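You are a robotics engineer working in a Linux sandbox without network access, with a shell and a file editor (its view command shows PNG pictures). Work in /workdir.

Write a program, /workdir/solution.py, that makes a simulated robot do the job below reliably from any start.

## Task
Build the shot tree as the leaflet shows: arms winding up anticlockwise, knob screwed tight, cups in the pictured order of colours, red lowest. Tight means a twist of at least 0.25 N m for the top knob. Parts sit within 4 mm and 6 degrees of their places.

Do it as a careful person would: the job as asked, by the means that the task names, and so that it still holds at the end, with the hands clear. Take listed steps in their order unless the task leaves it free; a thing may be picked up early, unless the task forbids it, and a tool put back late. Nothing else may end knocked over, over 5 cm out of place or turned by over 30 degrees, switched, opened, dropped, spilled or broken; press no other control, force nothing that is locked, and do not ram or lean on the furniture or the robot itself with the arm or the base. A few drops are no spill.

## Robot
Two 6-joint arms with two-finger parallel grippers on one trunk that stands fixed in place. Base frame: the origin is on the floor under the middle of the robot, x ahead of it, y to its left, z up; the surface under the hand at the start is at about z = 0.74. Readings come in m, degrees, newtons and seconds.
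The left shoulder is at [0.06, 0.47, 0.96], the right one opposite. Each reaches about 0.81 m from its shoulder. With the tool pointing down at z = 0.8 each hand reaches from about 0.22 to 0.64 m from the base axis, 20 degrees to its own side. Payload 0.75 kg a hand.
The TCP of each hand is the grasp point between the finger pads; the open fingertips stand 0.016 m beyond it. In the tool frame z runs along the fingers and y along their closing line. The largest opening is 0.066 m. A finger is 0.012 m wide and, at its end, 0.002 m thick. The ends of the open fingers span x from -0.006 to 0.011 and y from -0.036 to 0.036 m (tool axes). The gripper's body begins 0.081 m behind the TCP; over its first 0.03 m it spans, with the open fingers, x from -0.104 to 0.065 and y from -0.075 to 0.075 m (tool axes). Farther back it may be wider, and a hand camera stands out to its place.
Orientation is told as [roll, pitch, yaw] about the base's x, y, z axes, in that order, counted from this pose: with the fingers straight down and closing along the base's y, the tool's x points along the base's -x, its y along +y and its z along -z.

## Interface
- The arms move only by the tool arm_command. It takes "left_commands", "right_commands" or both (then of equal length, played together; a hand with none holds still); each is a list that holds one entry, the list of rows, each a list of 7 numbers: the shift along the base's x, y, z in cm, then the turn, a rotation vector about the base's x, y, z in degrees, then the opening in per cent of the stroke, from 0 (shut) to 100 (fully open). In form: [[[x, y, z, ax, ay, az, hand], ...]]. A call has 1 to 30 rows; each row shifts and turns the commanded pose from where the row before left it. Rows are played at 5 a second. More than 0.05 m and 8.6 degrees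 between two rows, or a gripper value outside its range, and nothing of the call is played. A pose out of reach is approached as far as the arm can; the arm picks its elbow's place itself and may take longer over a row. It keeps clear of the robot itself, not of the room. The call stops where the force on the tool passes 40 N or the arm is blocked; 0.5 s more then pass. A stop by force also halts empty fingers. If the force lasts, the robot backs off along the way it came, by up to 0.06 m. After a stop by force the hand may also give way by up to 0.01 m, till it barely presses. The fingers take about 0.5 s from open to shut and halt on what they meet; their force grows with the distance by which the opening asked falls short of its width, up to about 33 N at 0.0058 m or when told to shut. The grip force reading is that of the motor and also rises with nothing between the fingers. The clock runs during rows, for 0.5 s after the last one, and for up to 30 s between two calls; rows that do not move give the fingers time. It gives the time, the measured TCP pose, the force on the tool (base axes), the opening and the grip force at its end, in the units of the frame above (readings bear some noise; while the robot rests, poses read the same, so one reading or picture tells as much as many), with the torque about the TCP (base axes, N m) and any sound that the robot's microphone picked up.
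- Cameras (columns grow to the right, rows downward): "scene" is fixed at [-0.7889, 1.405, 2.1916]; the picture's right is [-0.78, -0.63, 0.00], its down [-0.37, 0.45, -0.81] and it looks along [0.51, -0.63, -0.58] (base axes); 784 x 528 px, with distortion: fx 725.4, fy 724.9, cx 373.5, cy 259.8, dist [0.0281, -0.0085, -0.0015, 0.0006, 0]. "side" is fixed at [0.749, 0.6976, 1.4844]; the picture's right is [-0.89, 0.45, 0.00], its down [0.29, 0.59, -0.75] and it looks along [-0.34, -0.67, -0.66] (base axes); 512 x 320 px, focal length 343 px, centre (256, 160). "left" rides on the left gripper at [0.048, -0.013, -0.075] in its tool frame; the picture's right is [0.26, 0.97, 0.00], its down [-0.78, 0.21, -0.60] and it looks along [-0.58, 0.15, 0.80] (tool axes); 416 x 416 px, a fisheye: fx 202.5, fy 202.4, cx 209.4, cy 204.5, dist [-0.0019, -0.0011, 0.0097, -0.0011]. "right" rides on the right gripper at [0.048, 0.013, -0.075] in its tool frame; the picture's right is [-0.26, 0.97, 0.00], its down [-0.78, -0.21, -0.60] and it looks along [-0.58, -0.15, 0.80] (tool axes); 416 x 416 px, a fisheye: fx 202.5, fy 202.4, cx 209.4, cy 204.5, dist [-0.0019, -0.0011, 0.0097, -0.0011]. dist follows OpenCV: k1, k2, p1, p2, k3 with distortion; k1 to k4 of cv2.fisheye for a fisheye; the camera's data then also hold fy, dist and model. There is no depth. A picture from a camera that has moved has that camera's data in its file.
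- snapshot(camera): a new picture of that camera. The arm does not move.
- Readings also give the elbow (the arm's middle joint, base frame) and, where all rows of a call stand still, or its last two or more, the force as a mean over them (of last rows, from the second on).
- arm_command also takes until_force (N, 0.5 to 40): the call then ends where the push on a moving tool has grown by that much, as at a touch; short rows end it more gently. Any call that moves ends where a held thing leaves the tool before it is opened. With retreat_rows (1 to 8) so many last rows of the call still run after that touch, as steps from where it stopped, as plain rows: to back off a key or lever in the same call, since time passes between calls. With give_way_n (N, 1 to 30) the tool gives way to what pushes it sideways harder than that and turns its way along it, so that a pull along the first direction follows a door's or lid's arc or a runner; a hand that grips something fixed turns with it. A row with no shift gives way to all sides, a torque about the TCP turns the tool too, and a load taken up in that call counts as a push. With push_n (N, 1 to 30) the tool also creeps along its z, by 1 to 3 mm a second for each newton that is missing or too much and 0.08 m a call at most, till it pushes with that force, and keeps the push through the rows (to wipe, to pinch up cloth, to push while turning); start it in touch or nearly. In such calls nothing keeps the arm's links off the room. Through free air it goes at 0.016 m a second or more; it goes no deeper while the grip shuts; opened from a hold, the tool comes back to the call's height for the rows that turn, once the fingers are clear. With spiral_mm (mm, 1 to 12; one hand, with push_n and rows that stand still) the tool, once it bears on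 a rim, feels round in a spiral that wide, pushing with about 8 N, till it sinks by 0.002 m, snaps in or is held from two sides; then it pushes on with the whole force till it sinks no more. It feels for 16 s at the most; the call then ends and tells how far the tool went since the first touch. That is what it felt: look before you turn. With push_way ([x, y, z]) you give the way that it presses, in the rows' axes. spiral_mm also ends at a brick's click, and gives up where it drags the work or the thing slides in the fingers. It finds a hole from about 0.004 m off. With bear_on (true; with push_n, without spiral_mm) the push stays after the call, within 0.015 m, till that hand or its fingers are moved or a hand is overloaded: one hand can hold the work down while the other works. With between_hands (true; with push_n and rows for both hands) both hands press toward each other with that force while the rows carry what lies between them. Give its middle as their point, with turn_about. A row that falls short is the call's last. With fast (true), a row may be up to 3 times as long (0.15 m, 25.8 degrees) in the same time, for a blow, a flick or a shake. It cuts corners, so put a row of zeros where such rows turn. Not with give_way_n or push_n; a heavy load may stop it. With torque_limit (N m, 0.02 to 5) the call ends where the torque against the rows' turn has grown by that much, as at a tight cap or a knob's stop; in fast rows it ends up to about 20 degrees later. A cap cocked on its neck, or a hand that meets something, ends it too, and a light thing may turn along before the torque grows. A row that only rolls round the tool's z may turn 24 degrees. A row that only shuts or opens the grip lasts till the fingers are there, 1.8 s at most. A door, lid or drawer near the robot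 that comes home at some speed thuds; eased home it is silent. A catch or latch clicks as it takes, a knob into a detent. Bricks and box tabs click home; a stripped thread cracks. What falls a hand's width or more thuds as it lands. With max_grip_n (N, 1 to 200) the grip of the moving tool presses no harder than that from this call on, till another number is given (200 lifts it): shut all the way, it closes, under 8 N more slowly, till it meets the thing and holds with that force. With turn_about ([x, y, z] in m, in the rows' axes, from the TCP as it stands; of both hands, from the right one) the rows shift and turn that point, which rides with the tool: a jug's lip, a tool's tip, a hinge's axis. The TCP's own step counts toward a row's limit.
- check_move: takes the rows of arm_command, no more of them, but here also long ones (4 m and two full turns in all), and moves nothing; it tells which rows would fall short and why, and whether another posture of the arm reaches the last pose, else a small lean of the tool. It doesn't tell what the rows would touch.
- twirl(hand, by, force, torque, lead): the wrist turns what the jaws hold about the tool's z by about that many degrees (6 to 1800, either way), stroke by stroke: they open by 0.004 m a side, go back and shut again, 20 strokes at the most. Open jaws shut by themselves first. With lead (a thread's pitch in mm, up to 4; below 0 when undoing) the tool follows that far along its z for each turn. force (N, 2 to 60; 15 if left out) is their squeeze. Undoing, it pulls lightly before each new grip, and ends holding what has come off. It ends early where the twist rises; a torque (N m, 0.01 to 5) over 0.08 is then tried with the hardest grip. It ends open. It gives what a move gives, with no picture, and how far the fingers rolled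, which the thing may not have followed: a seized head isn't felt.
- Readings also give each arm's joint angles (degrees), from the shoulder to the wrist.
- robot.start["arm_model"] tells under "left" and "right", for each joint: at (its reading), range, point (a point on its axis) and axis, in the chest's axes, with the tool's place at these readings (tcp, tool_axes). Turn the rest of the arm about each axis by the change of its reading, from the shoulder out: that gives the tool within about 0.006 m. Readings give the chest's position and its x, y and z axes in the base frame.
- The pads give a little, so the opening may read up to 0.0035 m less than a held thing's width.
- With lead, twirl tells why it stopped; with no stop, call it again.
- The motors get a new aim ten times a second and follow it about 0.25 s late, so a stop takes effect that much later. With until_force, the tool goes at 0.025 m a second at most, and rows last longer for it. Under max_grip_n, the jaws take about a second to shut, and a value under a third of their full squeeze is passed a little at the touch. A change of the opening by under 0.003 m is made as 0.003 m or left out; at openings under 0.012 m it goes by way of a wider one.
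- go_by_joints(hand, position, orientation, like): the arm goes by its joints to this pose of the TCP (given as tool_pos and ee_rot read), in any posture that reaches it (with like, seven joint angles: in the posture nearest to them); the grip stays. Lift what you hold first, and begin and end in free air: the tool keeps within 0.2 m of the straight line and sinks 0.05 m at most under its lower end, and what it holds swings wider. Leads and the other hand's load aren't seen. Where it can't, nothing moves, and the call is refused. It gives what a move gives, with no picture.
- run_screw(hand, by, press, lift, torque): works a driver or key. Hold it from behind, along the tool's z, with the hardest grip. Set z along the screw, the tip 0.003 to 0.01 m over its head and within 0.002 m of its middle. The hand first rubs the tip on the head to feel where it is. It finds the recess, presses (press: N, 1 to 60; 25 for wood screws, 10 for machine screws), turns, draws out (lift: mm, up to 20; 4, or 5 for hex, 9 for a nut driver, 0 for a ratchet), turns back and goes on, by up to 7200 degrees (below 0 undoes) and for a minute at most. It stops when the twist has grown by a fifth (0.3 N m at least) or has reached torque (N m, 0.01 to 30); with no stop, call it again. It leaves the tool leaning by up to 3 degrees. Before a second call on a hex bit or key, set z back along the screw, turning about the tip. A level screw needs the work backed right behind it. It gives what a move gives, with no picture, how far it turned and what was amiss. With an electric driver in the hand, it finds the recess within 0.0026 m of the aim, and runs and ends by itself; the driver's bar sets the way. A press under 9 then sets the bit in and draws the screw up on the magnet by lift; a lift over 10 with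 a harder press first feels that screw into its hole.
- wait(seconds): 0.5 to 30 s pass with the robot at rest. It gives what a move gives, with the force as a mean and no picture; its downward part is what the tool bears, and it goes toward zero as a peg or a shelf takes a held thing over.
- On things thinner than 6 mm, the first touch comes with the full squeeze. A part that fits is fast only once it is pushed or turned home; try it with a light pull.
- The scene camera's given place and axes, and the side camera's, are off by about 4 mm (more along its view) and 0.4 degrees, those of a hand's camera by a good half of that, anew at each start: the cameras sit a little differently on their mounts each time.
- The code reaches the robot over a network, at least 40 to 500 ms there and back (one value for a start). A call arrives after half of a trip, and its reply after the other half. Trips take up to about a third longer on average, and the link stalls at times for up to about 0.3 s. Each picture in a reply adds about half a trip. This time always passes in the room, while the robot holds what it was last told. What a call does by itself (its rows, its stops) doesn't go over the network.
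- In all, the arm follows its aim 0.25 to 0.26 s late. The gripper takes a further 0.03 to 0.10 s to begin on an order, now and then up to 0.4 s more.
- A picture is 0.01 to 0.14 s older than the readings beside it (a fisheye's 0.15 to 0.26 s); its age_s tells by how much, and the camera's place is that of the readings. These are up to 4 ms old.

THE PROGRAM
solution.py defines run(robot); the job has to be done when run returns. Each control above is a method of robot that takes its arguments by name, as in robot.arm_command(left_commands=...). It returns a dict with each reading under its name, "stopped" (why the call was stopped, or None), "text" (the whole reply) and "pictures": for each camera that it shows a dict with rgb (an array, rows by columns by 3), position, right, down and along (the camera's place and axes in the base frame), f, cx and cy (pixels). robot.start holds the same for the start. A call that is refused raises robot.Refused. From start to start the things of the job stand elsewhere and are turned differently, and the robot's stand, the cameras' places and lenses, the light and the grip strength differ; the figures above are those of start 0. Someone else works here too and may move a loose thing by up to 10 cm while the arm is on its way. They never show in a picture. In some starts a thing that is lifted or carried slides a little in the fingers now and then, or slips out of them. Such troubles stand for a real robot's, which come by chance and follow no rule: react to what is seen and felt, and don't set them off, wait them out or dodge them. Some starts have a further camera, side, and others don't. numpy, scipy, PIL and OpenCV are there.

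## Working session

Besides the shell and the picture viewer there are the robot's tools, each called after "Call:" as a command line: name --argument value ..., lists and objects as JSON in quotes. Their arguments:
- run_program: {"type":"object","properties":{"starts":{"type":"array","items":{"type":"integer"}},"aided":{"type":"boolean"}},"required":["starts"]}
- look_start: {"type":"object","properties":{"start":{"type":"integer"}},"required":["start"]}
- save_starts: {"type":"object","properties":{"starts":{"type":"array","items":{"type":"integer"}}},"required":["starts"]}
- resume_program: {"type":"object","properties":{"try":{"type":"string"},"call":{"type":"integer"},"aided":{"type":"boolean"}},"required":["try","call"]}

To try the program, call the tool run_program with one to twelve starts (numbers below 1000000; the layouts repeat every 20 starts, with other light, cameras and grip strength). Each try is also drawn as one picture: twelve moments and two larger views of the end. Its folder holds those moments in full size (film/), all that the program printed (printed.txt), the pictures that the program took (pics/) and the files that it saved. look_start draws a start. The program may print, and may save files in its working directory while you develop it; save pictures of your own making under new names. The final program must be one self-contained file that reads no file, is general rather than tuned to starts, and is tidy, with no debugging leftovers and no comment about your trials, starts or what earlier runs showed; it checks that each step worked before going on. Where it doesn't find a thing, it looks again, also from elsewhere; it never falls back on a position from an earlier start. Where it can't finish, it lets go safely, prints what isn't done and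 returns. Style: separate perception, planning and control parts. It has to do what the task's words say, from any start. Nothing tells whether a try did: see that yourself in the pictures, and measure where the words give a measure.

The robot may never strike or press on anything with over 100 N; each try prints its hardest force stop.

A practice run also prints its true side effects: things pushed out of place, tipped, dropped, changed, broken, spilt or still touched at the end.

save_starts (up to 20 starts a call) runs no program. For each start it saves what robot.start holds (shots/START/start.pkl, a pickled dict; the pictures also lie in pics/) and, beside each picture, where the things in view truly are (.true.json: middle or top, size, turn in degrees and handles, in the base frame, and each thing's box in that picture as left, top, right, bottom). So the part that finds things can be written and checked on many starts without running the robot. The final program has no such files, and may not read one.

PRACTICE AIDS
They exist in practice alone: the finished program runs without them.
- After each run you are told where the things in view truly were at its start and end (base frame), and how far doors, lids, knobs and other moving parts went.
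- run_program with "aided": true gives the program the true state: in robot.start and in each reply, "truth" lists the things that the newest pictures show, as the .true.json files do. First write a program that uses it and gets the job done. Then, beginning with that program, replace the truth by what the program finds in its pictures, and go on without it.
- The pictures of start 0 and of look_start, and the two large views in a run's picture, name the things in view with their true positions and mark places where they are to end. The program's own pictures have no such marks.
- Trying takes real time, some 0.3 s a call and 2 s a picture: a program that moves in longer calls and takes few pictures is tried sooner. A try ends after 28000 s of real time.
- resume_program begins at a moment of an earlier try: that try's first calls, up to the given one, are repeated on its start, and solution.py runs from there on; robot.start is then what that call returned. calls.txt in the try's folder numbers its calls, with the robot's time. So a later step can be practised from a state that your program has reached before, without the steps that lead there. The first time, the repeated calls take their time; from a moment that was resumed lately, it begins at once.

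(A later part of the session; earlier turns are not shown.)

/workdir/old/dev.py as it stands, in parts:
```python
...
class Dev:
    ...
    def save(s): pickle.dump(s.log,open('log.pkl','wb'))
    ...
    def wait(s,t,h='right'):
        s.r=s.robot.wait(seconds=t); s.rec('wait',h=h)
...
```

Call:
run_program --starts '[1100,1101,1102,1103,1104,1105,1106,1107,1108,1109]'

```text
start 1100: the program ran to its end; ended at 1655 s after 758 calls; force stops 0; side effects: none; picture: runs/039_start1100/film.png
truly, at the start (base frame, m): tree arm middle [0.305, 0.145, 0.75], turned 78.0 degrees; red shot cup middle [0.278, -0.439, 0.768], turned -15.0 degrees; tree arm middle [0.301, -0.27, 0.75], turned -52.0 degrees; orange shot cup middle [0.51, 0.302, 0.768], turned 92.0 degrees; tree arm middle [0.416, 0.19, 0.75], turned -120.0 degrees; yellow shot cup middle [0.608, -0.299, 0.768], turned 170.0 degrees; tree arm middle [0.409, -0.276, 0.75], turned -96.0 degrees; green shot cup middle [0.347, 0.368, 0.768], turned -111.0 degrees; tree arm middle [0.621, 0.023, 0.75], turned -72.0 degrees; teal shot cup middle [0.376, -0.423, 0.768], turned 168.0 degrees; tree arm middle [0.528, -0.207, 0.75], turned 90.0 degrees; blue shot cup middle [0.651, 0.315, 0.768], turned 21.0 degrees; tree arm middle [0.586, 0.186, 0.75], turned 117.0 degrees; purple shot cup middle [0.466, -0.401, 0.768], turned 168.0 degrees; tree arm middle [0.603, -0.139, 0.75], turned 86.0 degrees; pink shot cup middle [0.437, 0.42, 0.768], turned 134.0 degrees
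truly, at the end (base frame, m): tree arm middle [0.414, -0.009, 0.826], turned 178.0 degrees; red shot cup middle [0.47, 0.087, 0.806], turned -115.0 degrees; tree arm middle [0.464, -0.062, 0.868], turned -92.0 degrees; orange shot cup middle [0.398, 0.059, 0.827], turned -44.0 degrees; tree arm middle [0.467, 0.041, 0.784], turned 88.0 degrees; yellow shot cup middle [0.367, -0.007, 0.848], turned 169.0 degrees; tree arm middle [0.428, -0.046, 0.847], turned -137.0 degrees; green shot cup middle [0.395, -0.078, 0.869], turned 157.0 degrees; tree arm middle [0.5, -0.048, 0.889], turned -48.0 degrees; teal shot cup middle [0.464, -0.108, 0.89], turned 106.0 degrees; tree arm middle [0.43, 0.027, 0.805], turned 134.0 degrees; blue shot cup middle [0.531, -0.082, 0.911], turned 169.0 degrees; tree arm middle [0.504, 0.024, 0.931], turned 42.0 degrees; purple shot cup middle [0.565, -0.015, 0.932], turned 162.0 degrees; tree arm middle [0.517, -0.013, 0.91], turned -3.0 degrees; pink shot cup middle [0.539, 0.054, 0.953], turned 38.0 degrees
Setback: the arm is not where it was
The shot tree is built.

start 1101: the program ran to its end; ended at 1545 s after 669 calls; force stops 0; side effects: none; picture: runs/039_start1101/film.png
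truly, at the start (base frame, m): tree arm middle [0.439, 0.368, 0.75], turned 107.0 degrees; red shot cup middle [0.437, -0.508, 0.768], turned -125.0 degrees; tree arm middle [0.415, -0.279, 0.75], turned 10.0 degrees; orange shot cup middle [0.632, 0.076, 0.768], turned -79.0 degrees; tree arm middle [0.48, 0.16, 0.75], turned -78.0 degrees; yellow shot cup middle [0.61, -0.382, 0.768], turned -159.0 degrees; tree arm middle [0.45, -0.169, 0.75], turned 162.0 degrees; green shot cup middle [0.372, 0.216, 0.768], turned -75.0 degrees; tree arm middle [0.633, -0.046, 0.75], turned -84.0 degrees; teal shot cup middle [0.347, -0.384, 0.768], turned -156.0 degrees; tree arm middle [0.537, -0.405, 0.75], turned -85.0 degrees; blue shot cup middle [0.322, 0.413, 0.768], turned -159.0 degrees; tree arm middle [0.3, 0.001, 0.75], turned -129.0 degrees; purple shot cup middle [0.292, -0.265, 0.768], turned -11.0 degrees; tree arm middle [0.608, -0.21, 0.75], turned -45.0 degrees; pink shot cup middle [0.631, 0.267, 0.768], turned -102.0 degrees
truly, at the end (base frame, m): tree arm middle [0.517, -0.011, 0.868], turned -1.0 degrees; red shot cup middle [0.369, -0.008, 0.806], turned 114.0 degrees; tree arm middle [0.467, 0.042, 0.91], turned 88.0 degrees; orange shot cup middle [0.396, -0.078, 0.827], turned -51.0 degrees; tree arm middle [0.465, -0.061, 0.826], turned -91.0 degrees; yellow shot cup middle [0.465, -0.107, 0.848], turned -145.0 degrees; tree arm middle [0.414, -0.009, 0.784], turned 179.0 degrees; green shot cup middle [0.534, -0.079, 0.869], turned 73.0 degrees; tree arm middle [0.43, 0.027, 0.931], turned 133.0 degrees; teal shot cup middle [0.565, -0.012, 0.89], turned -157.0 degrees; tree arm middle [0.501, -0.047, 0.847], turned -46.0 degrees; blue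 shot cup middle [0.536, 0.057, 0.911], turned 94.0 degrees; tree arm middle [0.503, 0.026, 0.889], turned 44.0 degrees; purple shot cup middle [0.469, 0.089, 0.932], turned -74.0 degrees; tree arm middle [0.428, -0.046, 0.805], turned -136.0 degrees; pink shot cup middle [0.397, 0.061, 0.953], turned 137.0 degrees
The shot tree is built.

start 1102: the program ran to its end; ended at 1636 s after 792 calls; force stops 0; side effects: none; picture: runs/039_start1102/film.png
truly, at the start (base frame, m): tree arm middle [0.324, 0.214, 0.75], turned 90.0 degrees; red shot cup middle [0.546, -0.305, 0.768], turned -178.0 degrees; tree arm middle [0.284, -0.173, 0.75], turned -92.0 degrees; orange shot cup middle [0.378, 0.448, 0.768], turned -2.0 degrees; tree arm middle [0.404, 0.248, 0.75], turned 86.0 degrees; yellow shot cup middle [0.477, -0.422, 0.768], turned 109.0 degrees; tree arm middle [0.424, -0.211, 0.75], turned -56.0 degrees; green shot cup middle [0.33, 0.379, 0.768], turned -73.0 degrees; tree arm middle [0.502, 0.181, 0.75], turned 91.0 degrees; teal shot cup middle [0.634, -0.236, 0.768], turned -47.0 degrees; tree arm middle [0.639, 0.039, 0.75], turned -164.0 degrees; blue shot cup middle [0.495, 0.456, 0.768], turned -133.0 degrees; tree arm middle [0.749, 0.325, 0.75], turned -23.0 degrees; purple shot cup middle [0.373, -0.448, 0.768], turned 105.0 degrees; tree arm middle [0.674, 0.178, 0.75], turned 29.0 degrees; pink shot cup middle [0.576, 0.288, 0.768], turned -122.0 degrees
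truly, at the end (base frame, m): tree arm middle [0.517, -0.012, 0.91], turned -2.0 degrees; red shot cup middle [0.467, 0.088, 0.806], turned 108.0 degrees; tree arm middle [0.429, -0.047, 0.847], turned -135.0 degrees; orange shot cup middle [0.396, 0.059, 0.827], turned -177.0 degrees; tree arm middle [0.414, -0.011, 0.826], turned -180.0 degrees; yellow shot cup middle [0.368, -0.011, 0.848], turned 35.0 degrees; tree arm middle [0.429, 0.026, 0.805], turned 135.0 degrees; green shot cup middle [0.396, -0.081, 0.869], turned -162.0 degrees; tree arm middle [0.466, 0.041, 0.784], turned 90.0 degrees; teal shot cup middle [0.466, -0.108, 0.89], turned -46.0 degrees; tree arm middle [0.503, 0.025, 0.931], turned 43.0 degrees; blue shot cup middle [0.533, -0.081, 0.911], turned -149.0 degrees; tree arm middle [0.465, -0.062, 0.868], turned -91.0 degrees; purple shot cup middle [0.565, -0.012, 0.932], turned 115.0 degrees; tree arm middle [0.501, -0.048, 0.889], turned -46.0 degrees; pink shot cup middle [0.537, 0.058, 0.953], turned 178.0 degrees
Setback: the arm slipped out of the right hand
The shot tree is built.

start 1103: the program ran to its end; ended at 1674 s after 747 calls; force stops 0; side effects: none; picture: runs/039_start1103/film.png
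truly, at the start (base frame, m): tree arm middle [0.531, 0.466, 0.75], turned -10.0 degrees; red shot cup middle [0.326, -0.337, 0.768], turned 44.0 degrees; tree arm middle [0.301, -0.17, 0.75], turned 100.0 degrees; orange shot cup middle [0.353, 0.327, 0.768], turned -166.0 degrees; tree arm middle [0.497, 0.187, 0.75], turned 180.0 degrees; yellow shot cup middle [0.64, -0.306, 0.768], turned 135.0 degrees; tree arm middle [0.392, -0.221, 0.75], turned -90.0 degrees; green shot cup middle [0.514, 0.272, 0.768], turned -33.0 degrees; tree arm middle [0.624, 0.049, 0.75], turned 98.0 degrees; teal shot cup middle [0.562, -0.331, 0.768], turned 158.0 degrees; tree arm middle [0.502, -0.203, 0.75], turned -79.0 degrees; blue shot cup middle [0.715, 0.393, 0.768], turned 38.0 degrees; tree arm middle [0.68, 0.196, 0.75], turned 35.0 degrees; purple shot cup middle [0.459, -0.498, 0.768], turned -66.0 degrees; tree arm middle [0.607, -0.173, 0.75], turned 99.0 degrees; pink shot cup middle [0.311, 0.435, 0.768], turned -18.0 degrees
truly, at the end (base frame, m): tree arm middle [0.518, -0.012, 0.91], turned -2.0 degrees; red shot cup middle [0.468, 0.088, 0.806], turned -34.0 degrees; tree arm middle [0.415, -0.01, 0.826], turned 180.0 degrees; orange shot cup middle [0.398, 0.059, 0.827], turned 29.0 degrees; tree arm middle [0.465, -0.062, 0.868], turned -91.0 degrees; yellow shot cup middle [0.368, -0.01, 0.848], turned 104.0 degrees; tree arm middle [0.467, 0.041, 0.784], turned 89.0 degrees; green shot cup middle [0.396, -0.08, 0.869], turned -108.0 degrees; tree arm middle [0.504, 0.025, 0.931], turned 43.0 degrees; teal shot cup middle [0.466, -0.108, 0.89], turned 157.0 degrees; tree arm middle [0.429, -0.047, 0.847], turned -136.0 degrees; blue shot cup middle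 [0.534, -0.082, 0.911], turned 38.0 degrees; tree arm middle [0.502, -0.048, 0.889], turned -47.0 degrees; purple shot cup middle [0.565, -0.013, 0.932], turned 140.0 degrees; tree arm middle [0.43, 0.026, 0.805], turned 134.0 degrees; pink shot cup middle [0.538, 0.055, 0.953], turned -139.0 degrees
The shot tree is built.

start 1104: the program ran to its end; ended at 1475 s after 744 calls; force stops 0; side effects: none; picture: runs/039_start1104/film.png
truly, at the start (base frame, m): tree arm middle [0.278, 0.239, 0.75], turned -96.0 degrees; red shot cup middle [0.297, -0.514, 0.768], turned -164.0 degrees; tree arm middle [0.265, -0.369, 0.75], turned -92.0 degrees; orange shot cup middle [0.595, 0.28, 0.768], turned 106.0 degrees; tree arm middle [0.265, -0.032, 0.75], turned 125.0 degrees; yellow shot cup middle [0.596, -0.437, 0.768], turned 35.0 degrees; tree arm middle [0.335, -0.242, 0.75], turned -88.0 degrees; green shot cup middle [0.377, 0.272, 0.768], turned 137.0 degrees; tree arm middle [0.382, 0.122, 0.75], turned -106.0 degrees; teal shot cup middle [0.557, -0.326, 0.768], turned -97.0 degrees; tree arm middle [0.453, -0.35, 0.75], turned -123.0 degrees; blue shot cup middle [0.677, 0.13, 0.768], turned -40.0 degrees; tree arm middle [0.498, 0.118, 0.75], turned -97.0 degrees; purple shot cup middle [0.572, -0.525, 0.768], turned 39.0 degrees; tree arm middle [0.404, -0.539, 0.75], turned -96.0 degrees; pink shot cup middle [0.346, 0.379, 0.768], turned 132.0 degrees
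truly, at the end (base frame, m): tree arm middle [0.451, -0.098, 0.889], turned -47.0 degrees; red shot cup middle [0.416, 0.038, 0.806], turned 123.0 degrees; tree arm middle [0.467, -0.062, 0.91], turned -3.0 degrees; orange shot cup middle [0.347, 0.009, 0.827], turned -15.0 degrees; tree arm middle [0.379, -0.096, 0.847], turned -136.0 degrees; yellow shot cup middle [0.317, -0.06, 0.848], turned -75.0 degrees; tree arm middle [0.38, -0.023, 0.805], turned 134.0 degrees; green shot cup middle [0.346, -0.128, 0.869], turned 57.0 degrees; tree arm middle [0.415, -0.009, 0.784], turned 90.0 degrees; teal shot cup middle [0.414, -0.159, 0.89], turned -143.0 degrees; tree arm middle [0.454, -0.026, 0.931], turned 42.0 degrees; blue shot cup middle [0.483, -0.131, 0.911], turned -88.0 degrees; tree arm middle [0.415, -0.112, 0.868], turned -91.0 degrees; purple shot cup middle [0.515, -0.065, 0.932], turned 36.0 degrees; tree arm middle [0.364, -0.06, 0.826], turned 179.0 degrees; pink shot cup middle [0.489, 0.006, 0.953], turned 24.0 degrees
The shot tree is built.

start 1105: the program ran to its end; ended at 1561 s after 804 calls; force stops 0; side effects: none; picture: runs/039_start1105/film.png
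truly, at the start (base frame, m): tree arm middle [0.307, -0.034, 0.75], turned -117.0 degrees; red shot cup middle [0.313, -0.499, 0.768], turned 66.0 degrees; tree arm middle [0.465, -0.276, 0.75], turned -68.0 degrees; orange shot cup middle [0.289, 0.236, 0.768], turned -87.0 degrees; tree arm middle [0.516, 0.229, 0.75], turned -7.0 degrees; yellow shot cup middle [0.507, -0.422, 0.768], turned -35.0 degrees; tree arm middle [0.356, -0.301, 0.75], turned -79.0 degrees; green shot cup middle [0.531, 0.119, 0.768], turned -58.0 degrees; tree arm middle [0.664, 0.171, 0.75], turned -103.0 degrees; teal shot cup middle [0.498, -0.515, 0.768], turned -97.0 degrees; tree arm middle [0.623, -0.003, 0.75], turned 82.0 degrees; blue shot cup middle [0.474, 0.307, 0.768], turned 16.0 degrees; tree arm middle [0.541, 0.439, 0.75], turned -164.0 degrees; purple shot cup middle [0.396, -0.505, 0.768], turned -132.0 degrees; tree arm middle [0.568, -0.279, 0.75], turned -91.0 degrees; pink shot cup middle [0.299, 0.092, 0.768], turned 165.0 degrees
truly, at the end (base frame, m): tree arm middle [0.501, -0.096, 0.847], turned -45.0 degrees; red shot cup middle [0.367, -0.058, 0.806], turned 155.0 degrees; tree arm middle [0.414, -0.059, 0.784], turned 180.0 degrees; orange shot cup middle [0.395, -0.13, 0.827], turned 151.0 degrees; tree arm middle [0.502, -0.024, 0.889], turned 44.0 degrees; yellow shot cup middle [0.464, -0.156, 0.848], turned -80.0 degrees; tree arm middle [0.465, -0.111, 0.826], turned -90.0 degrees; green shot cup middle [0.535, -0.128, 0.869], turned 45.0 degrees; tree arm middle [0.466, -0.008, 0.91], turned 89.0 degrees; teal shot cup middle [0.564, -0.062, 0.89], turned 142.0 degrees; tree arm middle [0.43, -0.022, 0.931], turned 133.0 degrees; blue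 shot cup middle [0.535, 0.008, 0.911], turned -62.0 degrees; tree arm middle [0.517, -0.06, 0.868], turned -1.0 degrees; purple shot cup middle [0.468, 0.039, 0.932], turned 76.0 degrees; tree arm middle [0.429, -0.096, 0.805], turned -135.0 degrees; pink shot cup middle [0.398, 0.012, 0.953], turned 177.0 degrees
The shot tree is built.

start 1106: the program ran to its end; ended at 1388 s after 723 calls; force stops 0; side effects: none; picture: runs/039_start1106/film.png
truly, at the start (base frame, m): tree arm middle [0.365, 0.28, 0.75], turned -179.0 degrees; red shot cup middle [0.617, -0.356, 0.768], turned 123.0 degrees; tree arm middle [0.312, -0.252, 0.75], turned -67.0 degrees; orange shot cup middle [0.392, 0.383, 0.768], turned -112.0 degrees; tree arm middle [0.297, 0.035, 0.75], turned -132.0 degrees; yellow shot cup middle [0.491, -0.407, 0.768], turned 173.0 degrees; tree arm middle [0.414, -0.261, 0.75], turned 96.0 degrees; green shot cup middle [0.318, 0.388, 0.768], turned 67.0 degrees; tree arm middle [0.499, 0.168, 0.75], turned 78.0 degrees; teal shot cup middle [0.508, -0.215, 0.768], turned 9.0 degrees; tree arm middle [0.529, -0.285, 0.75], turned 0.0 degrees; blue shot cup middle [0.32, 0.169, 0.768], turned -136.0 degrees; tree arm middle [0.61, 0.14, 0.75], turned 76.0 degrees; purple shot cup middle [0.331, -0.383, 0.768], turned 116.0 degrees; tree arm middle [0.643, -0.106, 0.75], turned -111.0 degrees; pink shot cup middle [0.523, 0.373, 0.768], turned -130.0 degrees
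truly, at the end (base frame, m): tree arm middle [0.465, -0.061, 0.826], turned -90.0 degrees; red shot cup middle [0.368, -0.011, 0.806], turned 78.0 degrees; tree arm middle [0.467, 0.042, 0.91], turned 88.0 degrees; orange shot cup middle [0.397, -0.079, 0.827], turned 114.0 degrees; tree arm middle [0.517, -0.011, 0.868], turned -1.0 degrees; yellow shot cup middle [0.466, -0.108, 0.848], turned 127.0 degrees; tree arm middle [0.429, -0.046, 0.805], turned -135.0 degrees; green shot cup middle [0.535, -0.079, 0.869], turned -145.0 degrees; tree arm middle [0.414, -0.01, 0.784], turned -180.0 degrees; teal shot cup middle [0.564, -0.012, 0.89], turned 8.0 degrees; tree arm middle [0.502, -0.047, 0.847], turned -46.0 degrees; blue shot cup middle [0.537, 0.057, 0.911], turned 162.0 degrees; tree arm middle [0.503, 0.026, 0.889], turned 43.0 degrees; purple shot cup middle [0.47, 0.089, 0.932], turned 53.0 degrees; tree arm middle [0.43, 0.028, 0.931], turned 133.0 degrees; pink shot cup middle [0.398, 0.061, 0.953], turned 79.0 degrees
The shot tree is built.

start 1107: the program ran to its end; ended at 1399 s after 746 calls; force stops 0; side effects: none; picture: runs/039_start1107/film.png
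truly, at the start (base frame, m): tree arm middle [0.334, 0.055, 0.75], turned -87.0 degrees; red shot cup middle [0.474, -0.42, 0.768], turned -105.0 degrees; tree arm middle [0.315, -0.308, 0.75], turned -104.0 degrees; orange shot cup middle [0.638, 0.216, 0.768], turned -128.0 degrees; tree arm middle [0.507, 0.338, 0.75], turned 85.0 degrees; yellow shot cup middle [0.541, -0.515, 0.768], turned 73.0 degrees; tree arm middle [0.403, -0.301, 0.75], turned 89.0 degrees; green shot cup middle [0.683, 0.326, 0.768], turned -113.0 degrees; tree arm middle [0.481, 0.166, 0.75], turned 102.0 degrees; teal shot cup middle [0.306, -0.449, 0.768], turned -9.0 degrees; tree arm middle [0.676, -0.105, 0.75], turned 4.0 degrees; blue shot cup middle [0.642, 0.133, 0.768], turned 124.0 degrees; tree arm middle [0.546, 0.025, 0.75], turned 169.0 degrees; purple shot cup middle [0.387, -0.52, 0.768], turned -5.0 degrees; tree arm middle [0.51, -0.294, 0.75], turned -112.0 degrees; pink shot cup middle [0.383, 0.363, 0.768], turned -16.0 degrees
truly, at the end (base frame, m): tree arm middle [0.429, -0.146, 0.826], turned -136.0 degrees; red shot cup middle [0.396, -0.04, 0.806], turned 153.0 degrees; tree arm middle [0.465, -0.161, 0.847], turned -91.0 degrees; orange shot cup middle [0.368, -0.11, 0.827], turned -148.0 degrees; tree arm middle [0.517, -0.111, 0.889], turned -2.0 degrees; yellow shot cup middle [0.397, -0.178, 0.848], turned 12.0 degrees; tree arm middle [0.414, -0.11, 0.805], turned 179.0 degrees; green shot cup middle [0.464, -0.208, 0.869], turned -91.0 degrees; tree arm middle [0.503, -0.075, 0.91], turned 43.0 degrees; teal shot cup middle [0.535, -0.18, 0.89], turned -39.0 degrees; tree arm middle [0.501, -0.147, 0.868], turned -46.0 degrees; blue shot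 cup middle [0.564, -0.111, 0.911], turned -106.0 degrees; tree arm middle [0.467, -0.058, 0.931], turned 88.0 degrees; purple shot cup middle [0.538, -0.043, 0.932], turned 158.0 degrees; tree arm middle [0.429, -0.073, 0.784], turned 134.0 degrees; pink shot cup middle [0.47, -0.012, 0.953], turned -107.0 degrees
The shot tree is built.

start 1108: the program ran to its end; ended at 1396 s after 680 calls; force stops 0; side effects: none; picture: runs/039_start1108/film.png
truly, at the start (base frame, m): tree arm middle [0.495, 0.404, 0.75], turned 98.0 degrees; red shot cup middle [0.561, -0.229, 0.768], turned 177.0 degrees; tree arm middle [0.332, -0.419, 0.75], turned 3.0 degrees; orange shot cup middle [0.328, 0.339, 0.768], turned -80.0 degrees; tree arm middle [0.636, 0.416, 0.75], turned 103.0 degrees; yellow shot cup middle [0.328, -0.282, 0.768], turned 56.0 degrees; tree arm middle [0.513, -0.128, 0.75], turned 2.0 degrees; green shot cup middle [0.409, 0.264, 0.768], turned 58.0 degrees; tree arm middle [0.485, 0.192, 0.75], turned 87.0 degrees; teal shot cup middle [0.639, -0.299, 0.768], turned -25.0 degrees; tree arm middle [0.452, -0.213, 0.75], turned -22.0 degrees; blue shot cup middle [0.613, 0.242, 0.768], turned -132.0 degrees; tree arm middle [0.623, 0.101, 0.75], turned -65.0 degrees; purple shot cup middle [0.502, -0.372, 0.768], turned -4.0 degrees; tree arm middle [0.64, -0.18, 0.75], turned 78.0 degrees; pink shot cup middle [0.383, 0.125, 0.768], turned 174.0 degrees
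truly, at the end (base frame, m): tree arm middle [0.517, -0.011, 0.868], turned -1.0 degrees; red shot cup middle [0.367, -0.01, 0.806], turned 103.0 degrees; tree arm middle [0.501, -0.047, 0.847], turned -46.0 degrees; orange shot cup middle [0.395, -0.079, 0.827], turned 174.0 degrees; tree arm middle [0.502, 0.026, 0.889], turned 44.0 degrees; yellow shot cup middle [0.464, -0.107, 0.848], turned -36.0 degrees; tree arm middle [0.465, -0.061, 0.826], turned -91.0 degrees; green shot cup middle [0.534, -0.079, 0.869], turned 72.0 degrees; tree arm middle [0.414, -0.01, 0.784], turned 180.0 degrees; teal shot cup middle [0.564, -0.011, 0.89], turned -10.0 degrees; tree arm middle [0.429, -0.046, 0.805], turned -136.0 degrees; blue shot cup middle [0.537, 0.058, 0.911], turned 137.0 degrees; tree arm middle [0.466, 0.042, 0.91], turned 89.0 degrees; purple shot cup middle [0.467, 0.088, 0.932], turned -20.0 degrees; tree arm middle [0.429, 0.027, 0.931], turned 134.0 degrees; pink shot cup middle [0.397, 0.06, 0.953], turned -52.0 degrees
Setback: the orange cup is not where it was
The shot tree is built.

start 1109: the program ran to its end; ended at 1674 s after 782 calls; force stops 0; side effects: none; picture: runs/039_start1109/film.png
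truly, at the start (base frame, m): tree arm middle [0.26, -0.119, 0.75], turned -114.0 degrees; red shot cup middle [0.392, -0.548, 0.768], turned -44.0 degrees; tree arm middle [0.272, -0.334, 0.75], turned -96.0 degrees; orange shot cup middle [0.501, 0.292, 0.768], turned -30.0 degrees; tree arm middle [0.316, 0.112, 0.75], turned 145.0 degrees; yellow shot cup middle [0.604, -0.429, 0.768], turned 47.0 degrees; tree arm middle [0.356, -0.231, 0.75], turned -93.0 degrees; green shot cup middle [0.311, 0.246, 0.768], turned -142.0 degrees; tree arm middle [0.428, 0.382, 0.75], turned -168.0 degrees; teal shot cup middle [0.499, -0.419, 0.768], turned -177.0 degrees; tree arm middle [0.547, -0.211, 0.75], turned 103.0 degrees; blue shot cup middle [0.555, 0.182, 0.768], turned 88.0 degrees; tree arm middle [0.662, 0.109, 0.75], turned -106.0 degrees; purple shot cup middle [0.43, -0.198, 0.768], turned -81.0 degrees; tree arm middle [0.612, -0.036, 0.75], turned -169.0 degrees; pink shot cup middle [0.296, 0.385, 0.768], turned -91.0 degrees
truly, at the end (base frame, m): tree arm middle [0.379, -0.024, 0.805], turned 134.0 degrees; red shot cup middle [0.417, 0.037, 0.806], turned 105.0 degrees; tree arm middle [0.378, -0.096, 0.847], turned -136.0 degrees; orange shot cup middle [0.348, 0.009, 0.827], turned -166.0 degrees; tree arm middle [0.467, -0.062, 0.91], turned -2.0 degrees; yellow shot cup middle [0.317, -0.06, 0.848], turned -44.0 degrees; tree arm middle [0.416, -0.009, 0.784], turned 90.0 degrees; green shot cup middle [0.345, -0.128, 0.869], turned 157.0 degrees; tree arm middle [0.451, -0.098, 0.889], turned -47.0 degrees; teal shot cup middle [0.413, -0.158, 0.89], turned 122.0 degrees; tree arm middle [0.364, -0.06, 0.826], turned 179.0 degrees;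 blue shot cup middle [0.481, -0.133, 0.911], turned 160.0 degrees; tree arm middle [0.453, -0.025, 0.931], turned 42.0 degrees; purple shot cup middle [0.513, -0.064, 0.934], turned -141.0 degrees; tree arm middle [0.414, -0.112, 0.868], turned -91.0 degrees; pink shot cup middle [0.487, 0.006, 0.953], turned 132.0 degrees
Setback: the arm is not where it was
The shot tree is built.
```

```bash
cd /workdir; ls runs/039_start1109 runs/039_start1109/film; ls runs/039_start1109/pics | tail -30; tail -40 runs/039_start1109/calls.txt | cut -c1-200
```

```text
runs/039_start1109:
calls.txt
film
film.png
pics
printed.txt
solution.py

runs/039_start1109/film:
00_0s.png
01_43s.png
02_103s.png
03_172s.png
04_271s.png
05_384s.png
06_594s.png
07_819s.png
08_1015s.png
09_1186s.png
10_1462s.png
11_1674s.png
805_right.json
805_right.png
807_right.json
807_right.png
809_right.json
809_right.png
811_right.json
811_right.png
814_right.json
814_right.png
819_left.json
819_left.png
821_left.json
821_left.png
824_left.json
824_left.png
827_left.json
827_left.png
829_left.json
829_left.png
831_left.json
831_left.png
833_left.json
833_left.png
836_left.json
836_left.png
838_left.json
838_left.png
840_left.json
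840_left.png
743 1601.0 s snapshot
744 1603.2 s arm_command
745 1603.5 s snapshot
746 1605.2 s arm_command
747 1605.6 s snapshot
748 1607.3 s arm_command
749 1607.6 s snapshot
750 1609.3 s arm_command
751 1609.7 s snapshot
752 1612.4 s arm_command
753 1612.7 s snapshot
754 1614.5 s arm_command
755 1616.3 s arm_command
756 1616.6 s snapshot
757 1619.0 s arm_command
758 1624.1 s arm_command
759 1630.4 s arm_command
760 1630.7 s snapshot
761 1633.2 s arm_command
762 1633.5 s snapshot
763 1635.9 s arm_command
764 1638.1 s arm_command
765 1638.4 s snapshot
766 1645.6 s arm_command
767 1647.2 s arm_command
768 1647.5 s snapshot
769 1649.7 s arm_command
770 1650.0 s snapshot
771 1651.8 s arm_command
772 1652.1 s snapshot
773 1654.9 s arm_command
774 1655.2 s snapshot
775 1656.8 s arm_command
776 1658.6 s arm_command
777 1658.9 s snapshot
778 1662.7 s arm_command
779 1663.0 s snapshot
780 1667.7 s arm_command
781 1668.0 s snapshot
782 1674.2 s arm_command
```

View /workdir/runs/039_start1109/film.png

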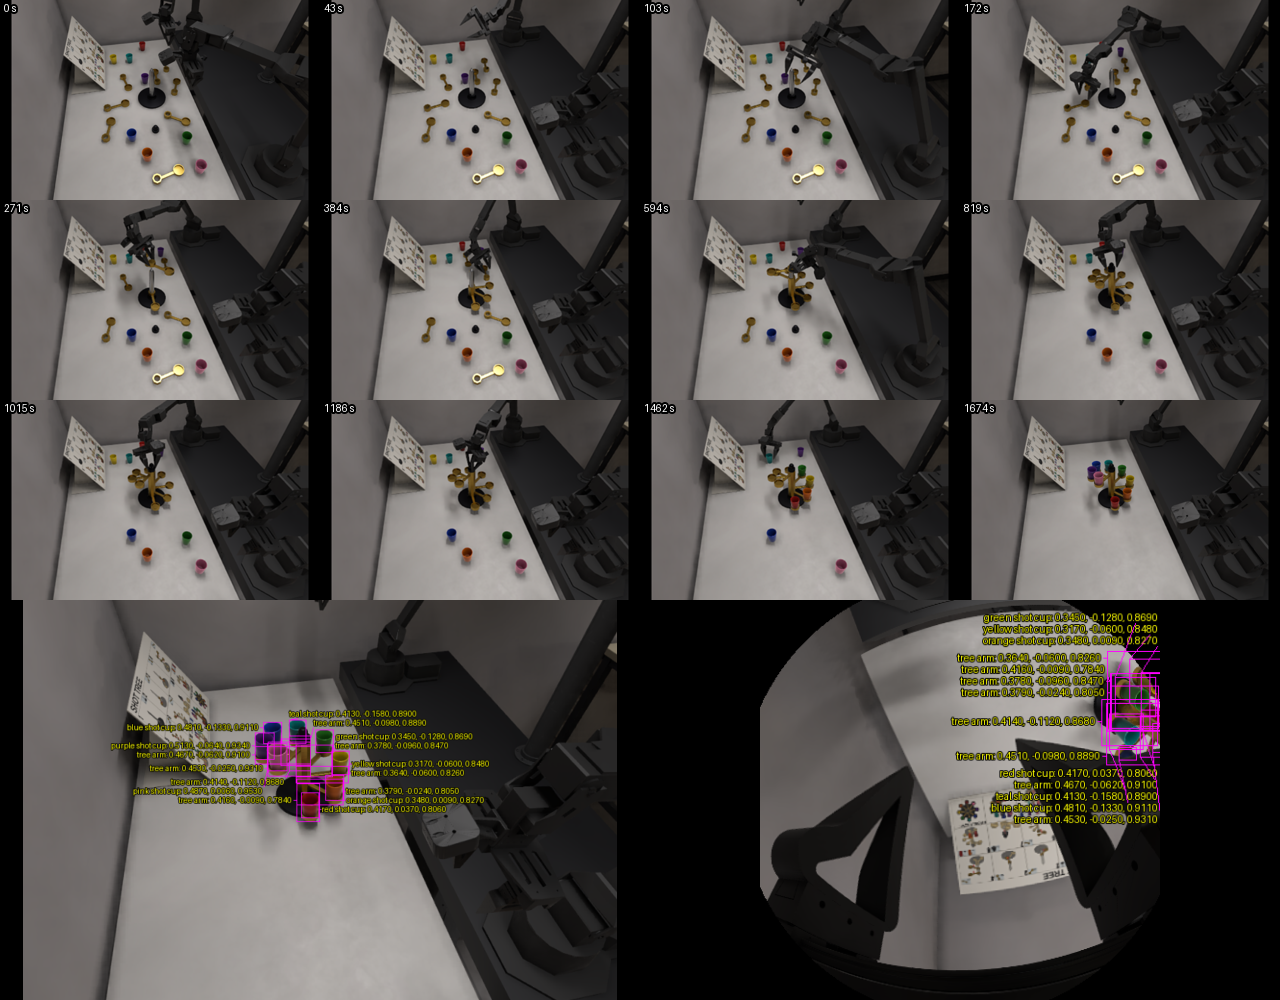

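```bash
cd /workdir; python3 - <<'EOF'
from PIL import Image
import glob
fs=sorted(glob.glob('runs/039_start1109/pics/*.png'))[-18:]
fs=[f for f in fs if any(k in f for k in ('807_','809_','811_','814_','827_','836_','838_','840_','803_'))]
print(fs)
W=Image.new('RGB',(3*520,3*520))
for i,f in enumerate(fs): W.paste(Image.open(f).resize((520,520),Image.LANCZOS),(520*(i%3),520*(i//3)))
W.save('v/p1109.png')
EOF
```

```text
['runs/039_start1109/pics/803_right.png', 'runs/039_start1109/pics/807_right.png', 'runs/039_start1109/pics/809_right.png', 'runs/039_start1109/pics/811_right.png', 'runs/039_start1109/pics/814_right.png', 'runs/039_start1109/pics/827_left.png', 'runs/039_start1109/pics/836_left.png', 'runs/039_start1109/pics/838_left.png', 'runs/039_start1109/pics/840_left.png']
```

View /workdir/v/p1109.png

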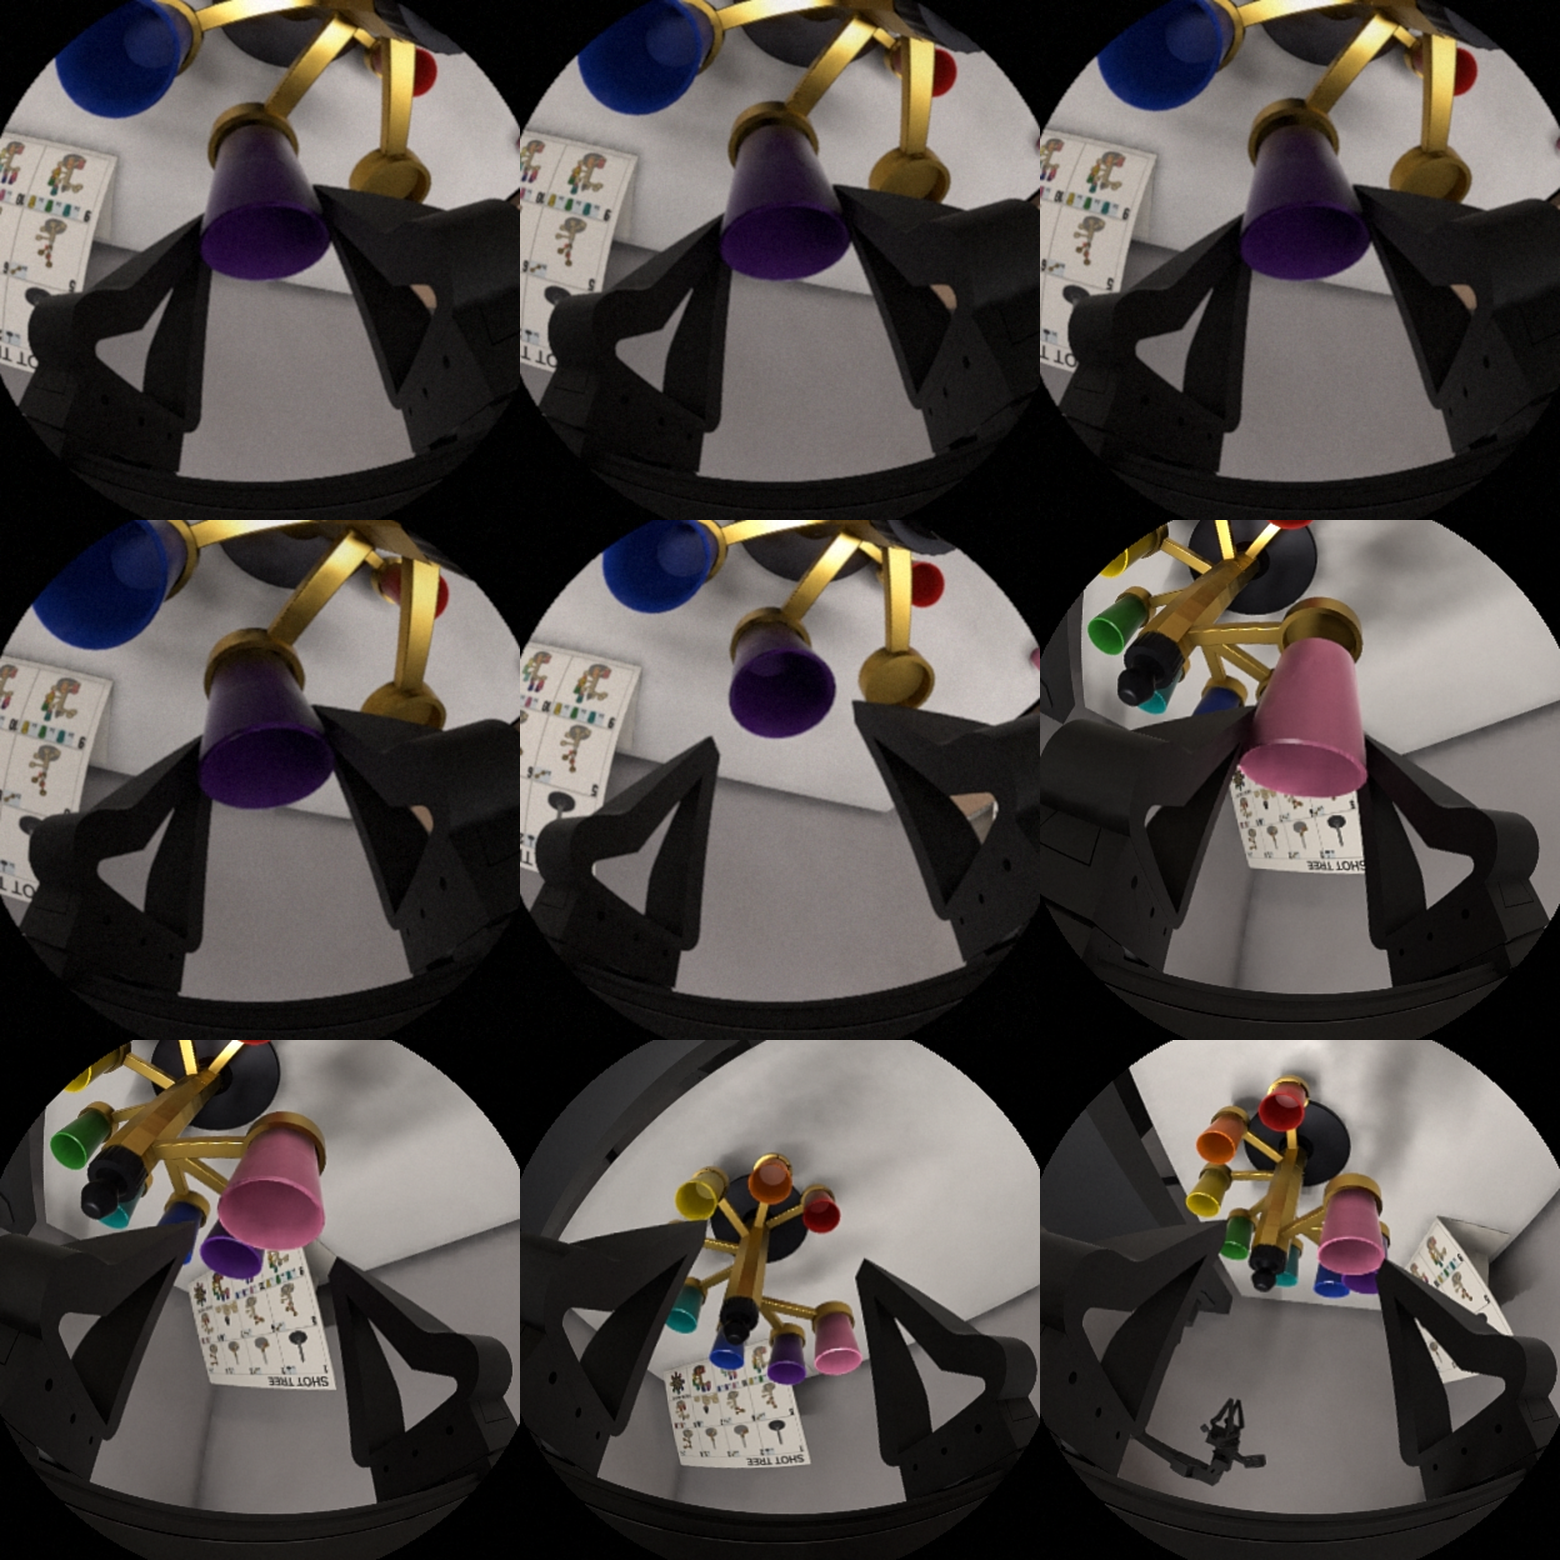

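```bash
cd /workdir; cat > probe.py <<'EOF'
def run(robot):
    for k in range(6):
        r = robot.snapshot(camera="scene")
        for t in r["truth"]:
            if "purple" in str(t) or k == 0 and "blue" in str(t): print(k, t)
        robot.wait(seconds=0.7)
EOF
cp probe.py solution.py
```

```text
(no output)
```

Call:
resume_program --try "039_start1109" --call 782 --aided true

```text
start 1109: the program ran to its end; ended at 1686 s after 12 calls; force stops 0; side effects: none; picture: runs/040_start1109/film.png
truly, at the start (base frame, m): tree arm middle [0.26, -0.119, 0.75], turned -114.0 degrees; red shot cup middle [0.392, -0.548, 0.768], turned -44.0 degrees; tree arm middle [0.272, -0.334, 0.75], turned -96.0 degrees; orange shot cup middle [0.501, 0.292, 0.768], turned -30.0 degrees; tree arm middle [0.316, 0.112, 0.75], turned 145.0 degrees; yellow shot cup middle [0.604, -0.429, 0.768], turned 47.0 degrees; tree arm middle [0.356, -0.231, 0.75], turned -93.0 degrees; green shot cup middle [0.311, 0.246, 0.768], turned -142.0 degrees; tree arm middle [0.428, 0.382, 0.75], turned -168.0 degrees; teal shot cup middle [0.499, -0.419, 0.768], turned -177.0 degrees; tree arm middle [0.547, -0.211, 0.75], turned 103.0 degrees; blue shot cup middle [0.555, 0.182, 0.768], turned 88.0 degrees; tree arm middle [0.662, 0.109, 0.75], turned -106.0 degrees; purple shot cup middle [0.43, -0.198, 0.768], turned -81.0 degrees; tree arm middle [0.612, -0.036, 0.75], turned -169.0 degrees; pink shot cup middle [0.296, 0.385, 0.768], turned -91.0 degrees
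truly, at the end (base frame, m): tree arm middle [0.379, -0.024, 0.805], turned 134.0 degrees; red shot cup middle [0.417, 0.037, 0.806], turned 105.0 degrees; tree arm middle [0.378, -0.096, 0.847], turned -136.0 degrees; orange shot cup middle [0.348, 0.009, 0.827], turned -166.0 degrees; tree arm middle [0.467, -0.062, 0.91], turned -2.0 degrees; yellow shot cup middle [0.317, -0.06, 0.848], turned -44.0 degrees; tree arm middle [0.416, -0.009, 0.784], turned 90.0 degrees; green shot cup middle [0.345, -0.128, 0.869], turned 157.0 degrees; tree arm middle [0.451, -0.098, 0.889], turned -47.0 degrees; teal shot cup middle [0.413, -0.158, 0.89], turned 122.0 degrees; tree arm middle [0.364, -0.06, 0.826], turned 179.0 degrees; blue shot cup middle [0.481, -0.133, 0.911], turned 160.0 degrees; tree arm middle [0.453, -0.025, 0.931], turned 42.0 degrees; purple shot cup middle [0.513, -0.064, 0.934], turned -141.0 degrees; tree arm middle [0.414, -0.112, 0.868], turned -91.0 degrees; pink shot cup middle [0.487, 0.006, 0.953], turned 132.0 degrees
0 {'name': 'blue shot cup', 'centre': [0.481, -0.133, 0.911], 'size': [0.045, 0.044, 0.056], 'yaw': 160.0, 'tilt': 0, 'foot_top_z': [0.883, 0.939]}
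0 {'name': 'purple shot cup', 'centre': [0.513, -0.064, 0.934], 'size': [0.045, 0.044, 0.056], 'yaw': -141.0, 'tilt': 7, 'foot_top_z': [0.902, 0.965]}
1 {'name': 'purple shot cup', 'centre': [0.513, -0.064, 0.934], 'size': [0.045, 0.044, 0.056], 'yaw': -141.0, 'tilt': 7, 'foot_top_z': [0.902, 0.965]}
2 {'name': 'purple shot cup', 'centre': [0.513, -0.064, 0.934], 'size': [0.045, 0.044, 0.056], 'yaw': -141.0, 'tilt': 7, 'foot_top_z': [0.902, 0.965]}
3 {'name': 'purple shot cup', 'centre': [0.513, -0.064, 0.934], 'size': [0.045, 0.044, 0.056], 'yaw': -141.0, 'tilt': 7, 'foot_top_z': [0.902, 0.965]}
4 {'name': 'purple shot cup', 'centre': [0.513, -0.064, 0.934], 'size': [0.045, 0.044, 0.056], 'yaw': -141.0, 'tilt': 7, 'foot_top_z': [0.902, 0.965]}
5 {'name': 'purple shot cup', 'centre': [0.513, -0.064, 0.934], 'size': [0.045, 0.044, 0.056], 'yaw': -141.0, 'tilt': 7, 'foot_top_z': [0.902, 0.965]}
```

```bash
cd /workdir; cp final.py solution.py
```

```text
(no output)
```

```bash
cd /workdir; cat runs/039_start1109/pics/811_right.json; echo; grep -h "cup in?" runs/03[0-5]_*/out.txt | head -5; grep -h "cup set" runs/03[0-5]_*/out.txt | head -3; cat devlog.py; cat harness.py; ls runs/035_start800 runs/035_start800/* | head -40
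```

```text
{"position": [0.4529, -0.0981, 1.0091], "right": [-0.4626, 0.8812, 0.097], "down": [0.5245, 0.1838, 0.8314], "along": [0.7147, 0.4355, -0.5473], "f": 202.5, "cx": 209.4, "cy": 204.5, "fy": 202.4, "dist": [-0.0019, -0.0011, 0.0097, -0.0011], "model": "fisheye", "age_s": 0.253}
c967 cup in? [0.17 0.16 2.23] 0.4602
c988 cup in? [ 0.29 -0.74  0.68] 0.8988
c1005 cup in? [-1.26 -0.37  0.5 ] 0.6207
c1031 cup in? [0.89 0.93 1.11] 1.5089
c1056 cup in? [-0.53 -1.01  0.98] 0.6879
c970 cup set [ 0.11 -0.45  0.16] 0.7582
c991 cup set [ 0.25 -0.81 -0.08] 1.2398
c1008 cup set [-0.54 -0.83  0.08] 0.8642
import numpy as np,pickle,cv2,os
def attach(P,job,rec=None,draw=True):
    D=P.DEG; fits=[]; W=job.world; os.makedirs('ov',exist_ok=True)
    def n(): return len(rec.log)-1 if rec else 0
    def trace(kind,*a):
        if kind=='force': a[0].force=a[1]
        elif kind=='fit':
            v,b,e,share,f=a; T=P.invert(v.camera)@W.pose(b)@P.from_twist(f.twist); fits.append((b,share,f,v.project(P.moved(T,e.points)),v))
        elif kind=='look':
            v=a[0]; F=[f for f in fits if f[4] is v]; fits.clear()
            print('   look c%d'%n(),' '.join('%s%s:%.2f/%.2f/%d'%(b.name[:3],'*' if b.holder in P.SIDES else '',s,f.quality,f.surprise) for b,s,f,_,_ in F if b.holder in P.SIDES or b.shape is P.TREE or f.quality<0.6 or f.surprise>15),'n',len(F),*['LOST '+b.name for b in W.bodies if b.lost])
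            if draw:
                im=cv2.resize(np.clip(v.tone[:,:,::-1]*185,0,255).astype(np.uint8),None,fx=2,fy=2,interpolation=cv2.INTER_CUBIC)
                for b,s,f,px,_ in F:
                    for p in px: cv2.circle(im,(int(round(p[0]*2+.5)),int(round(p[1]*2+.5))),1,(0,255,0) if b.seen else (0,0,255),-1)
                cv2.imwrite('ov/%04d.jpg'%n(),im,[1,88])
        elif kind=='travel': print('   travel c%d'%n(),a[0][0],a[1]/D)
        elif kind=='path':
            T=W.tool(a[0]); L=job.hands.limbs[a[0]]; print('   path c%d'%n(),a[0][0],'at',T[:3,3]*1000,'err',(T[:3,3]-a[1][:3,3])*1000,P.to_twist(P.pose(T[:3,:3]@a[1][:3,:3].T))[3:]/D,'F',L.force,'T',L.torque,'w %.1f'%(L.width*1000))
        elif kind=='align': print('   align',a[0]/[1e-3,1e-3,D])
        elif kind=='again': print('   again c%d'%n(),a[0].name,*['| %.2f q %.2f c(%d %d %d) tilt %d up(%.1f %.1f) yaw %d%s'%(sc,q,*(P.moved(T,a[0].shape.centre[None])[0]*1000),P.tilt_of(T)/D,*T[2,:2],P.yaw_of(T)/D,' on' if on else '') for sc,q,T,on in a[1]])
        elif kind=='found': a[1]<0.45 and print('weak',a[0],a[1])
        elif kind=='yaw': print('yaw',((a[0]-a[0].min())[::2]*1000).round().astype(int))
        elif kind=='step':
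            o=[]
            for x in a:
                if getattr(x,'dtype',None)==P.Grasp: T=x['tool']; x='tilt %d %s az %d%s cost %.1f'%(round(np.arccos(-T[2,2])/D),'top' if T[2,0]>0 else 'below',round(np.arctan2(T[1,2],T[0,2])/D),' dish' if T[0,3]>0.05 else '',x['cost'])
                o.append(round(float(x),4) if isinstance(x,float) else x)
            print('c%d'%n(),*o)
        else: print('  ',kind,*a)
    P.trace=trace
import pickle,sys,glob,time,traceback,types,cv2,numpy as np
np.set_printoptions(precision=2,suppress=True,linewidth=200)
def load(parts='*',root='/workdir/src'):
    m=types.ModuleType('prog'); sys.modules['prog']=m; m.trace=lambda *a:None
    for f in sorted(glob.glob(root+'/'+parts+'_*.py')): exec(compile(open(f).read(),f,'exec'),m.__dict__)
    return m
def slim(r):
    r=dict(r); r.pop('arm_model',None)
    r['pictures']={c:dict(p,rgb=cv2.imencode('.png',p['rgb'])[1]) for c,p in (r.get('pictures') or {}).items()}
    return r
def fat(r):
    r=dict(r); r['pictures']={c:dict(p,rgb=cv2.imdecode(p['rgb'],1)) for c,p in r['pictures'].items()}
    return r
class Recorder:
    def __init__(s,robot):
        s.robot=robot; s.start=robot.start; s.Refused=robot.Refused; s.log=[]; s.file=open('log.pkl','wb'); s.keep('start',{},robot.start)
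    def keep(s,name,k,r): s.log.append(0); pickle.dump((name,k,slim(r)),s.file); s.file.flush(); s.time=r.get('time_s',getattr(s,'__dict__').get('time'))
    def __getattr__(s,name):
        def call(**k):
            r=getattr(s.robot,name)(**k); s.keep(name,k,r); return r
        return call
def main(robot,f):
    rec=Recorder(robot); out=sys.stdout; sys.stdout=open('out.txt','w',buffering=1); t=time.time(); c=time.process_time()
    try: f(rec)
    except Exception: traceback.print_exc(file=sys.stdout); print(traceback.format_exc()[-600:],file=out)
    finally:
        sys.stdout.close(); sys.stdout=out; print(''.join(l for l in open('out.txt') if l.startswith(('Setback','Stopping','Not done','The shot','While')))[-900:],end='')
        print('calls',len(rec.log),'real',round(time.time()-t),'cpu',round(time.process_time()-c))
def log(run,start=None):
    f=open(glob.glob('/workdir/runs/%03d_start%s'%(run,'*' if start is None else start))[0]+'/log.pkl','rb'); L=[]
    while f.peek(1): L.append(pickle.load(f))
    return L[0] if isinstance(L[0],list) else L
runs/035_start800/calls.txt
runs/035_start800/film.png
runs/035_start800/log.pkl
runs/035_start800/out.txt
runs/035_start800/printed.txt
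runs/035_start800/solution.py

runs/035_start800:
calls.txt
film
film.png
log.pkl
out.txt
ov
pics
printed.txt
solution.py

runs/035_start800/film:
00_0s.png
01_59s.png
02_104s.png
03_187s.png
04_308s.png
05_474s.png
06_651s.png
07_897s.png
08_1111s.png
09_1367s.png
10_1597s.png
11_1918s.png

runs/035_start800/ov:
0040.jpg
0042.jpg
0044.jpg
0046.jpg
0049.jpg
0052.jpg
0054.jpg
```

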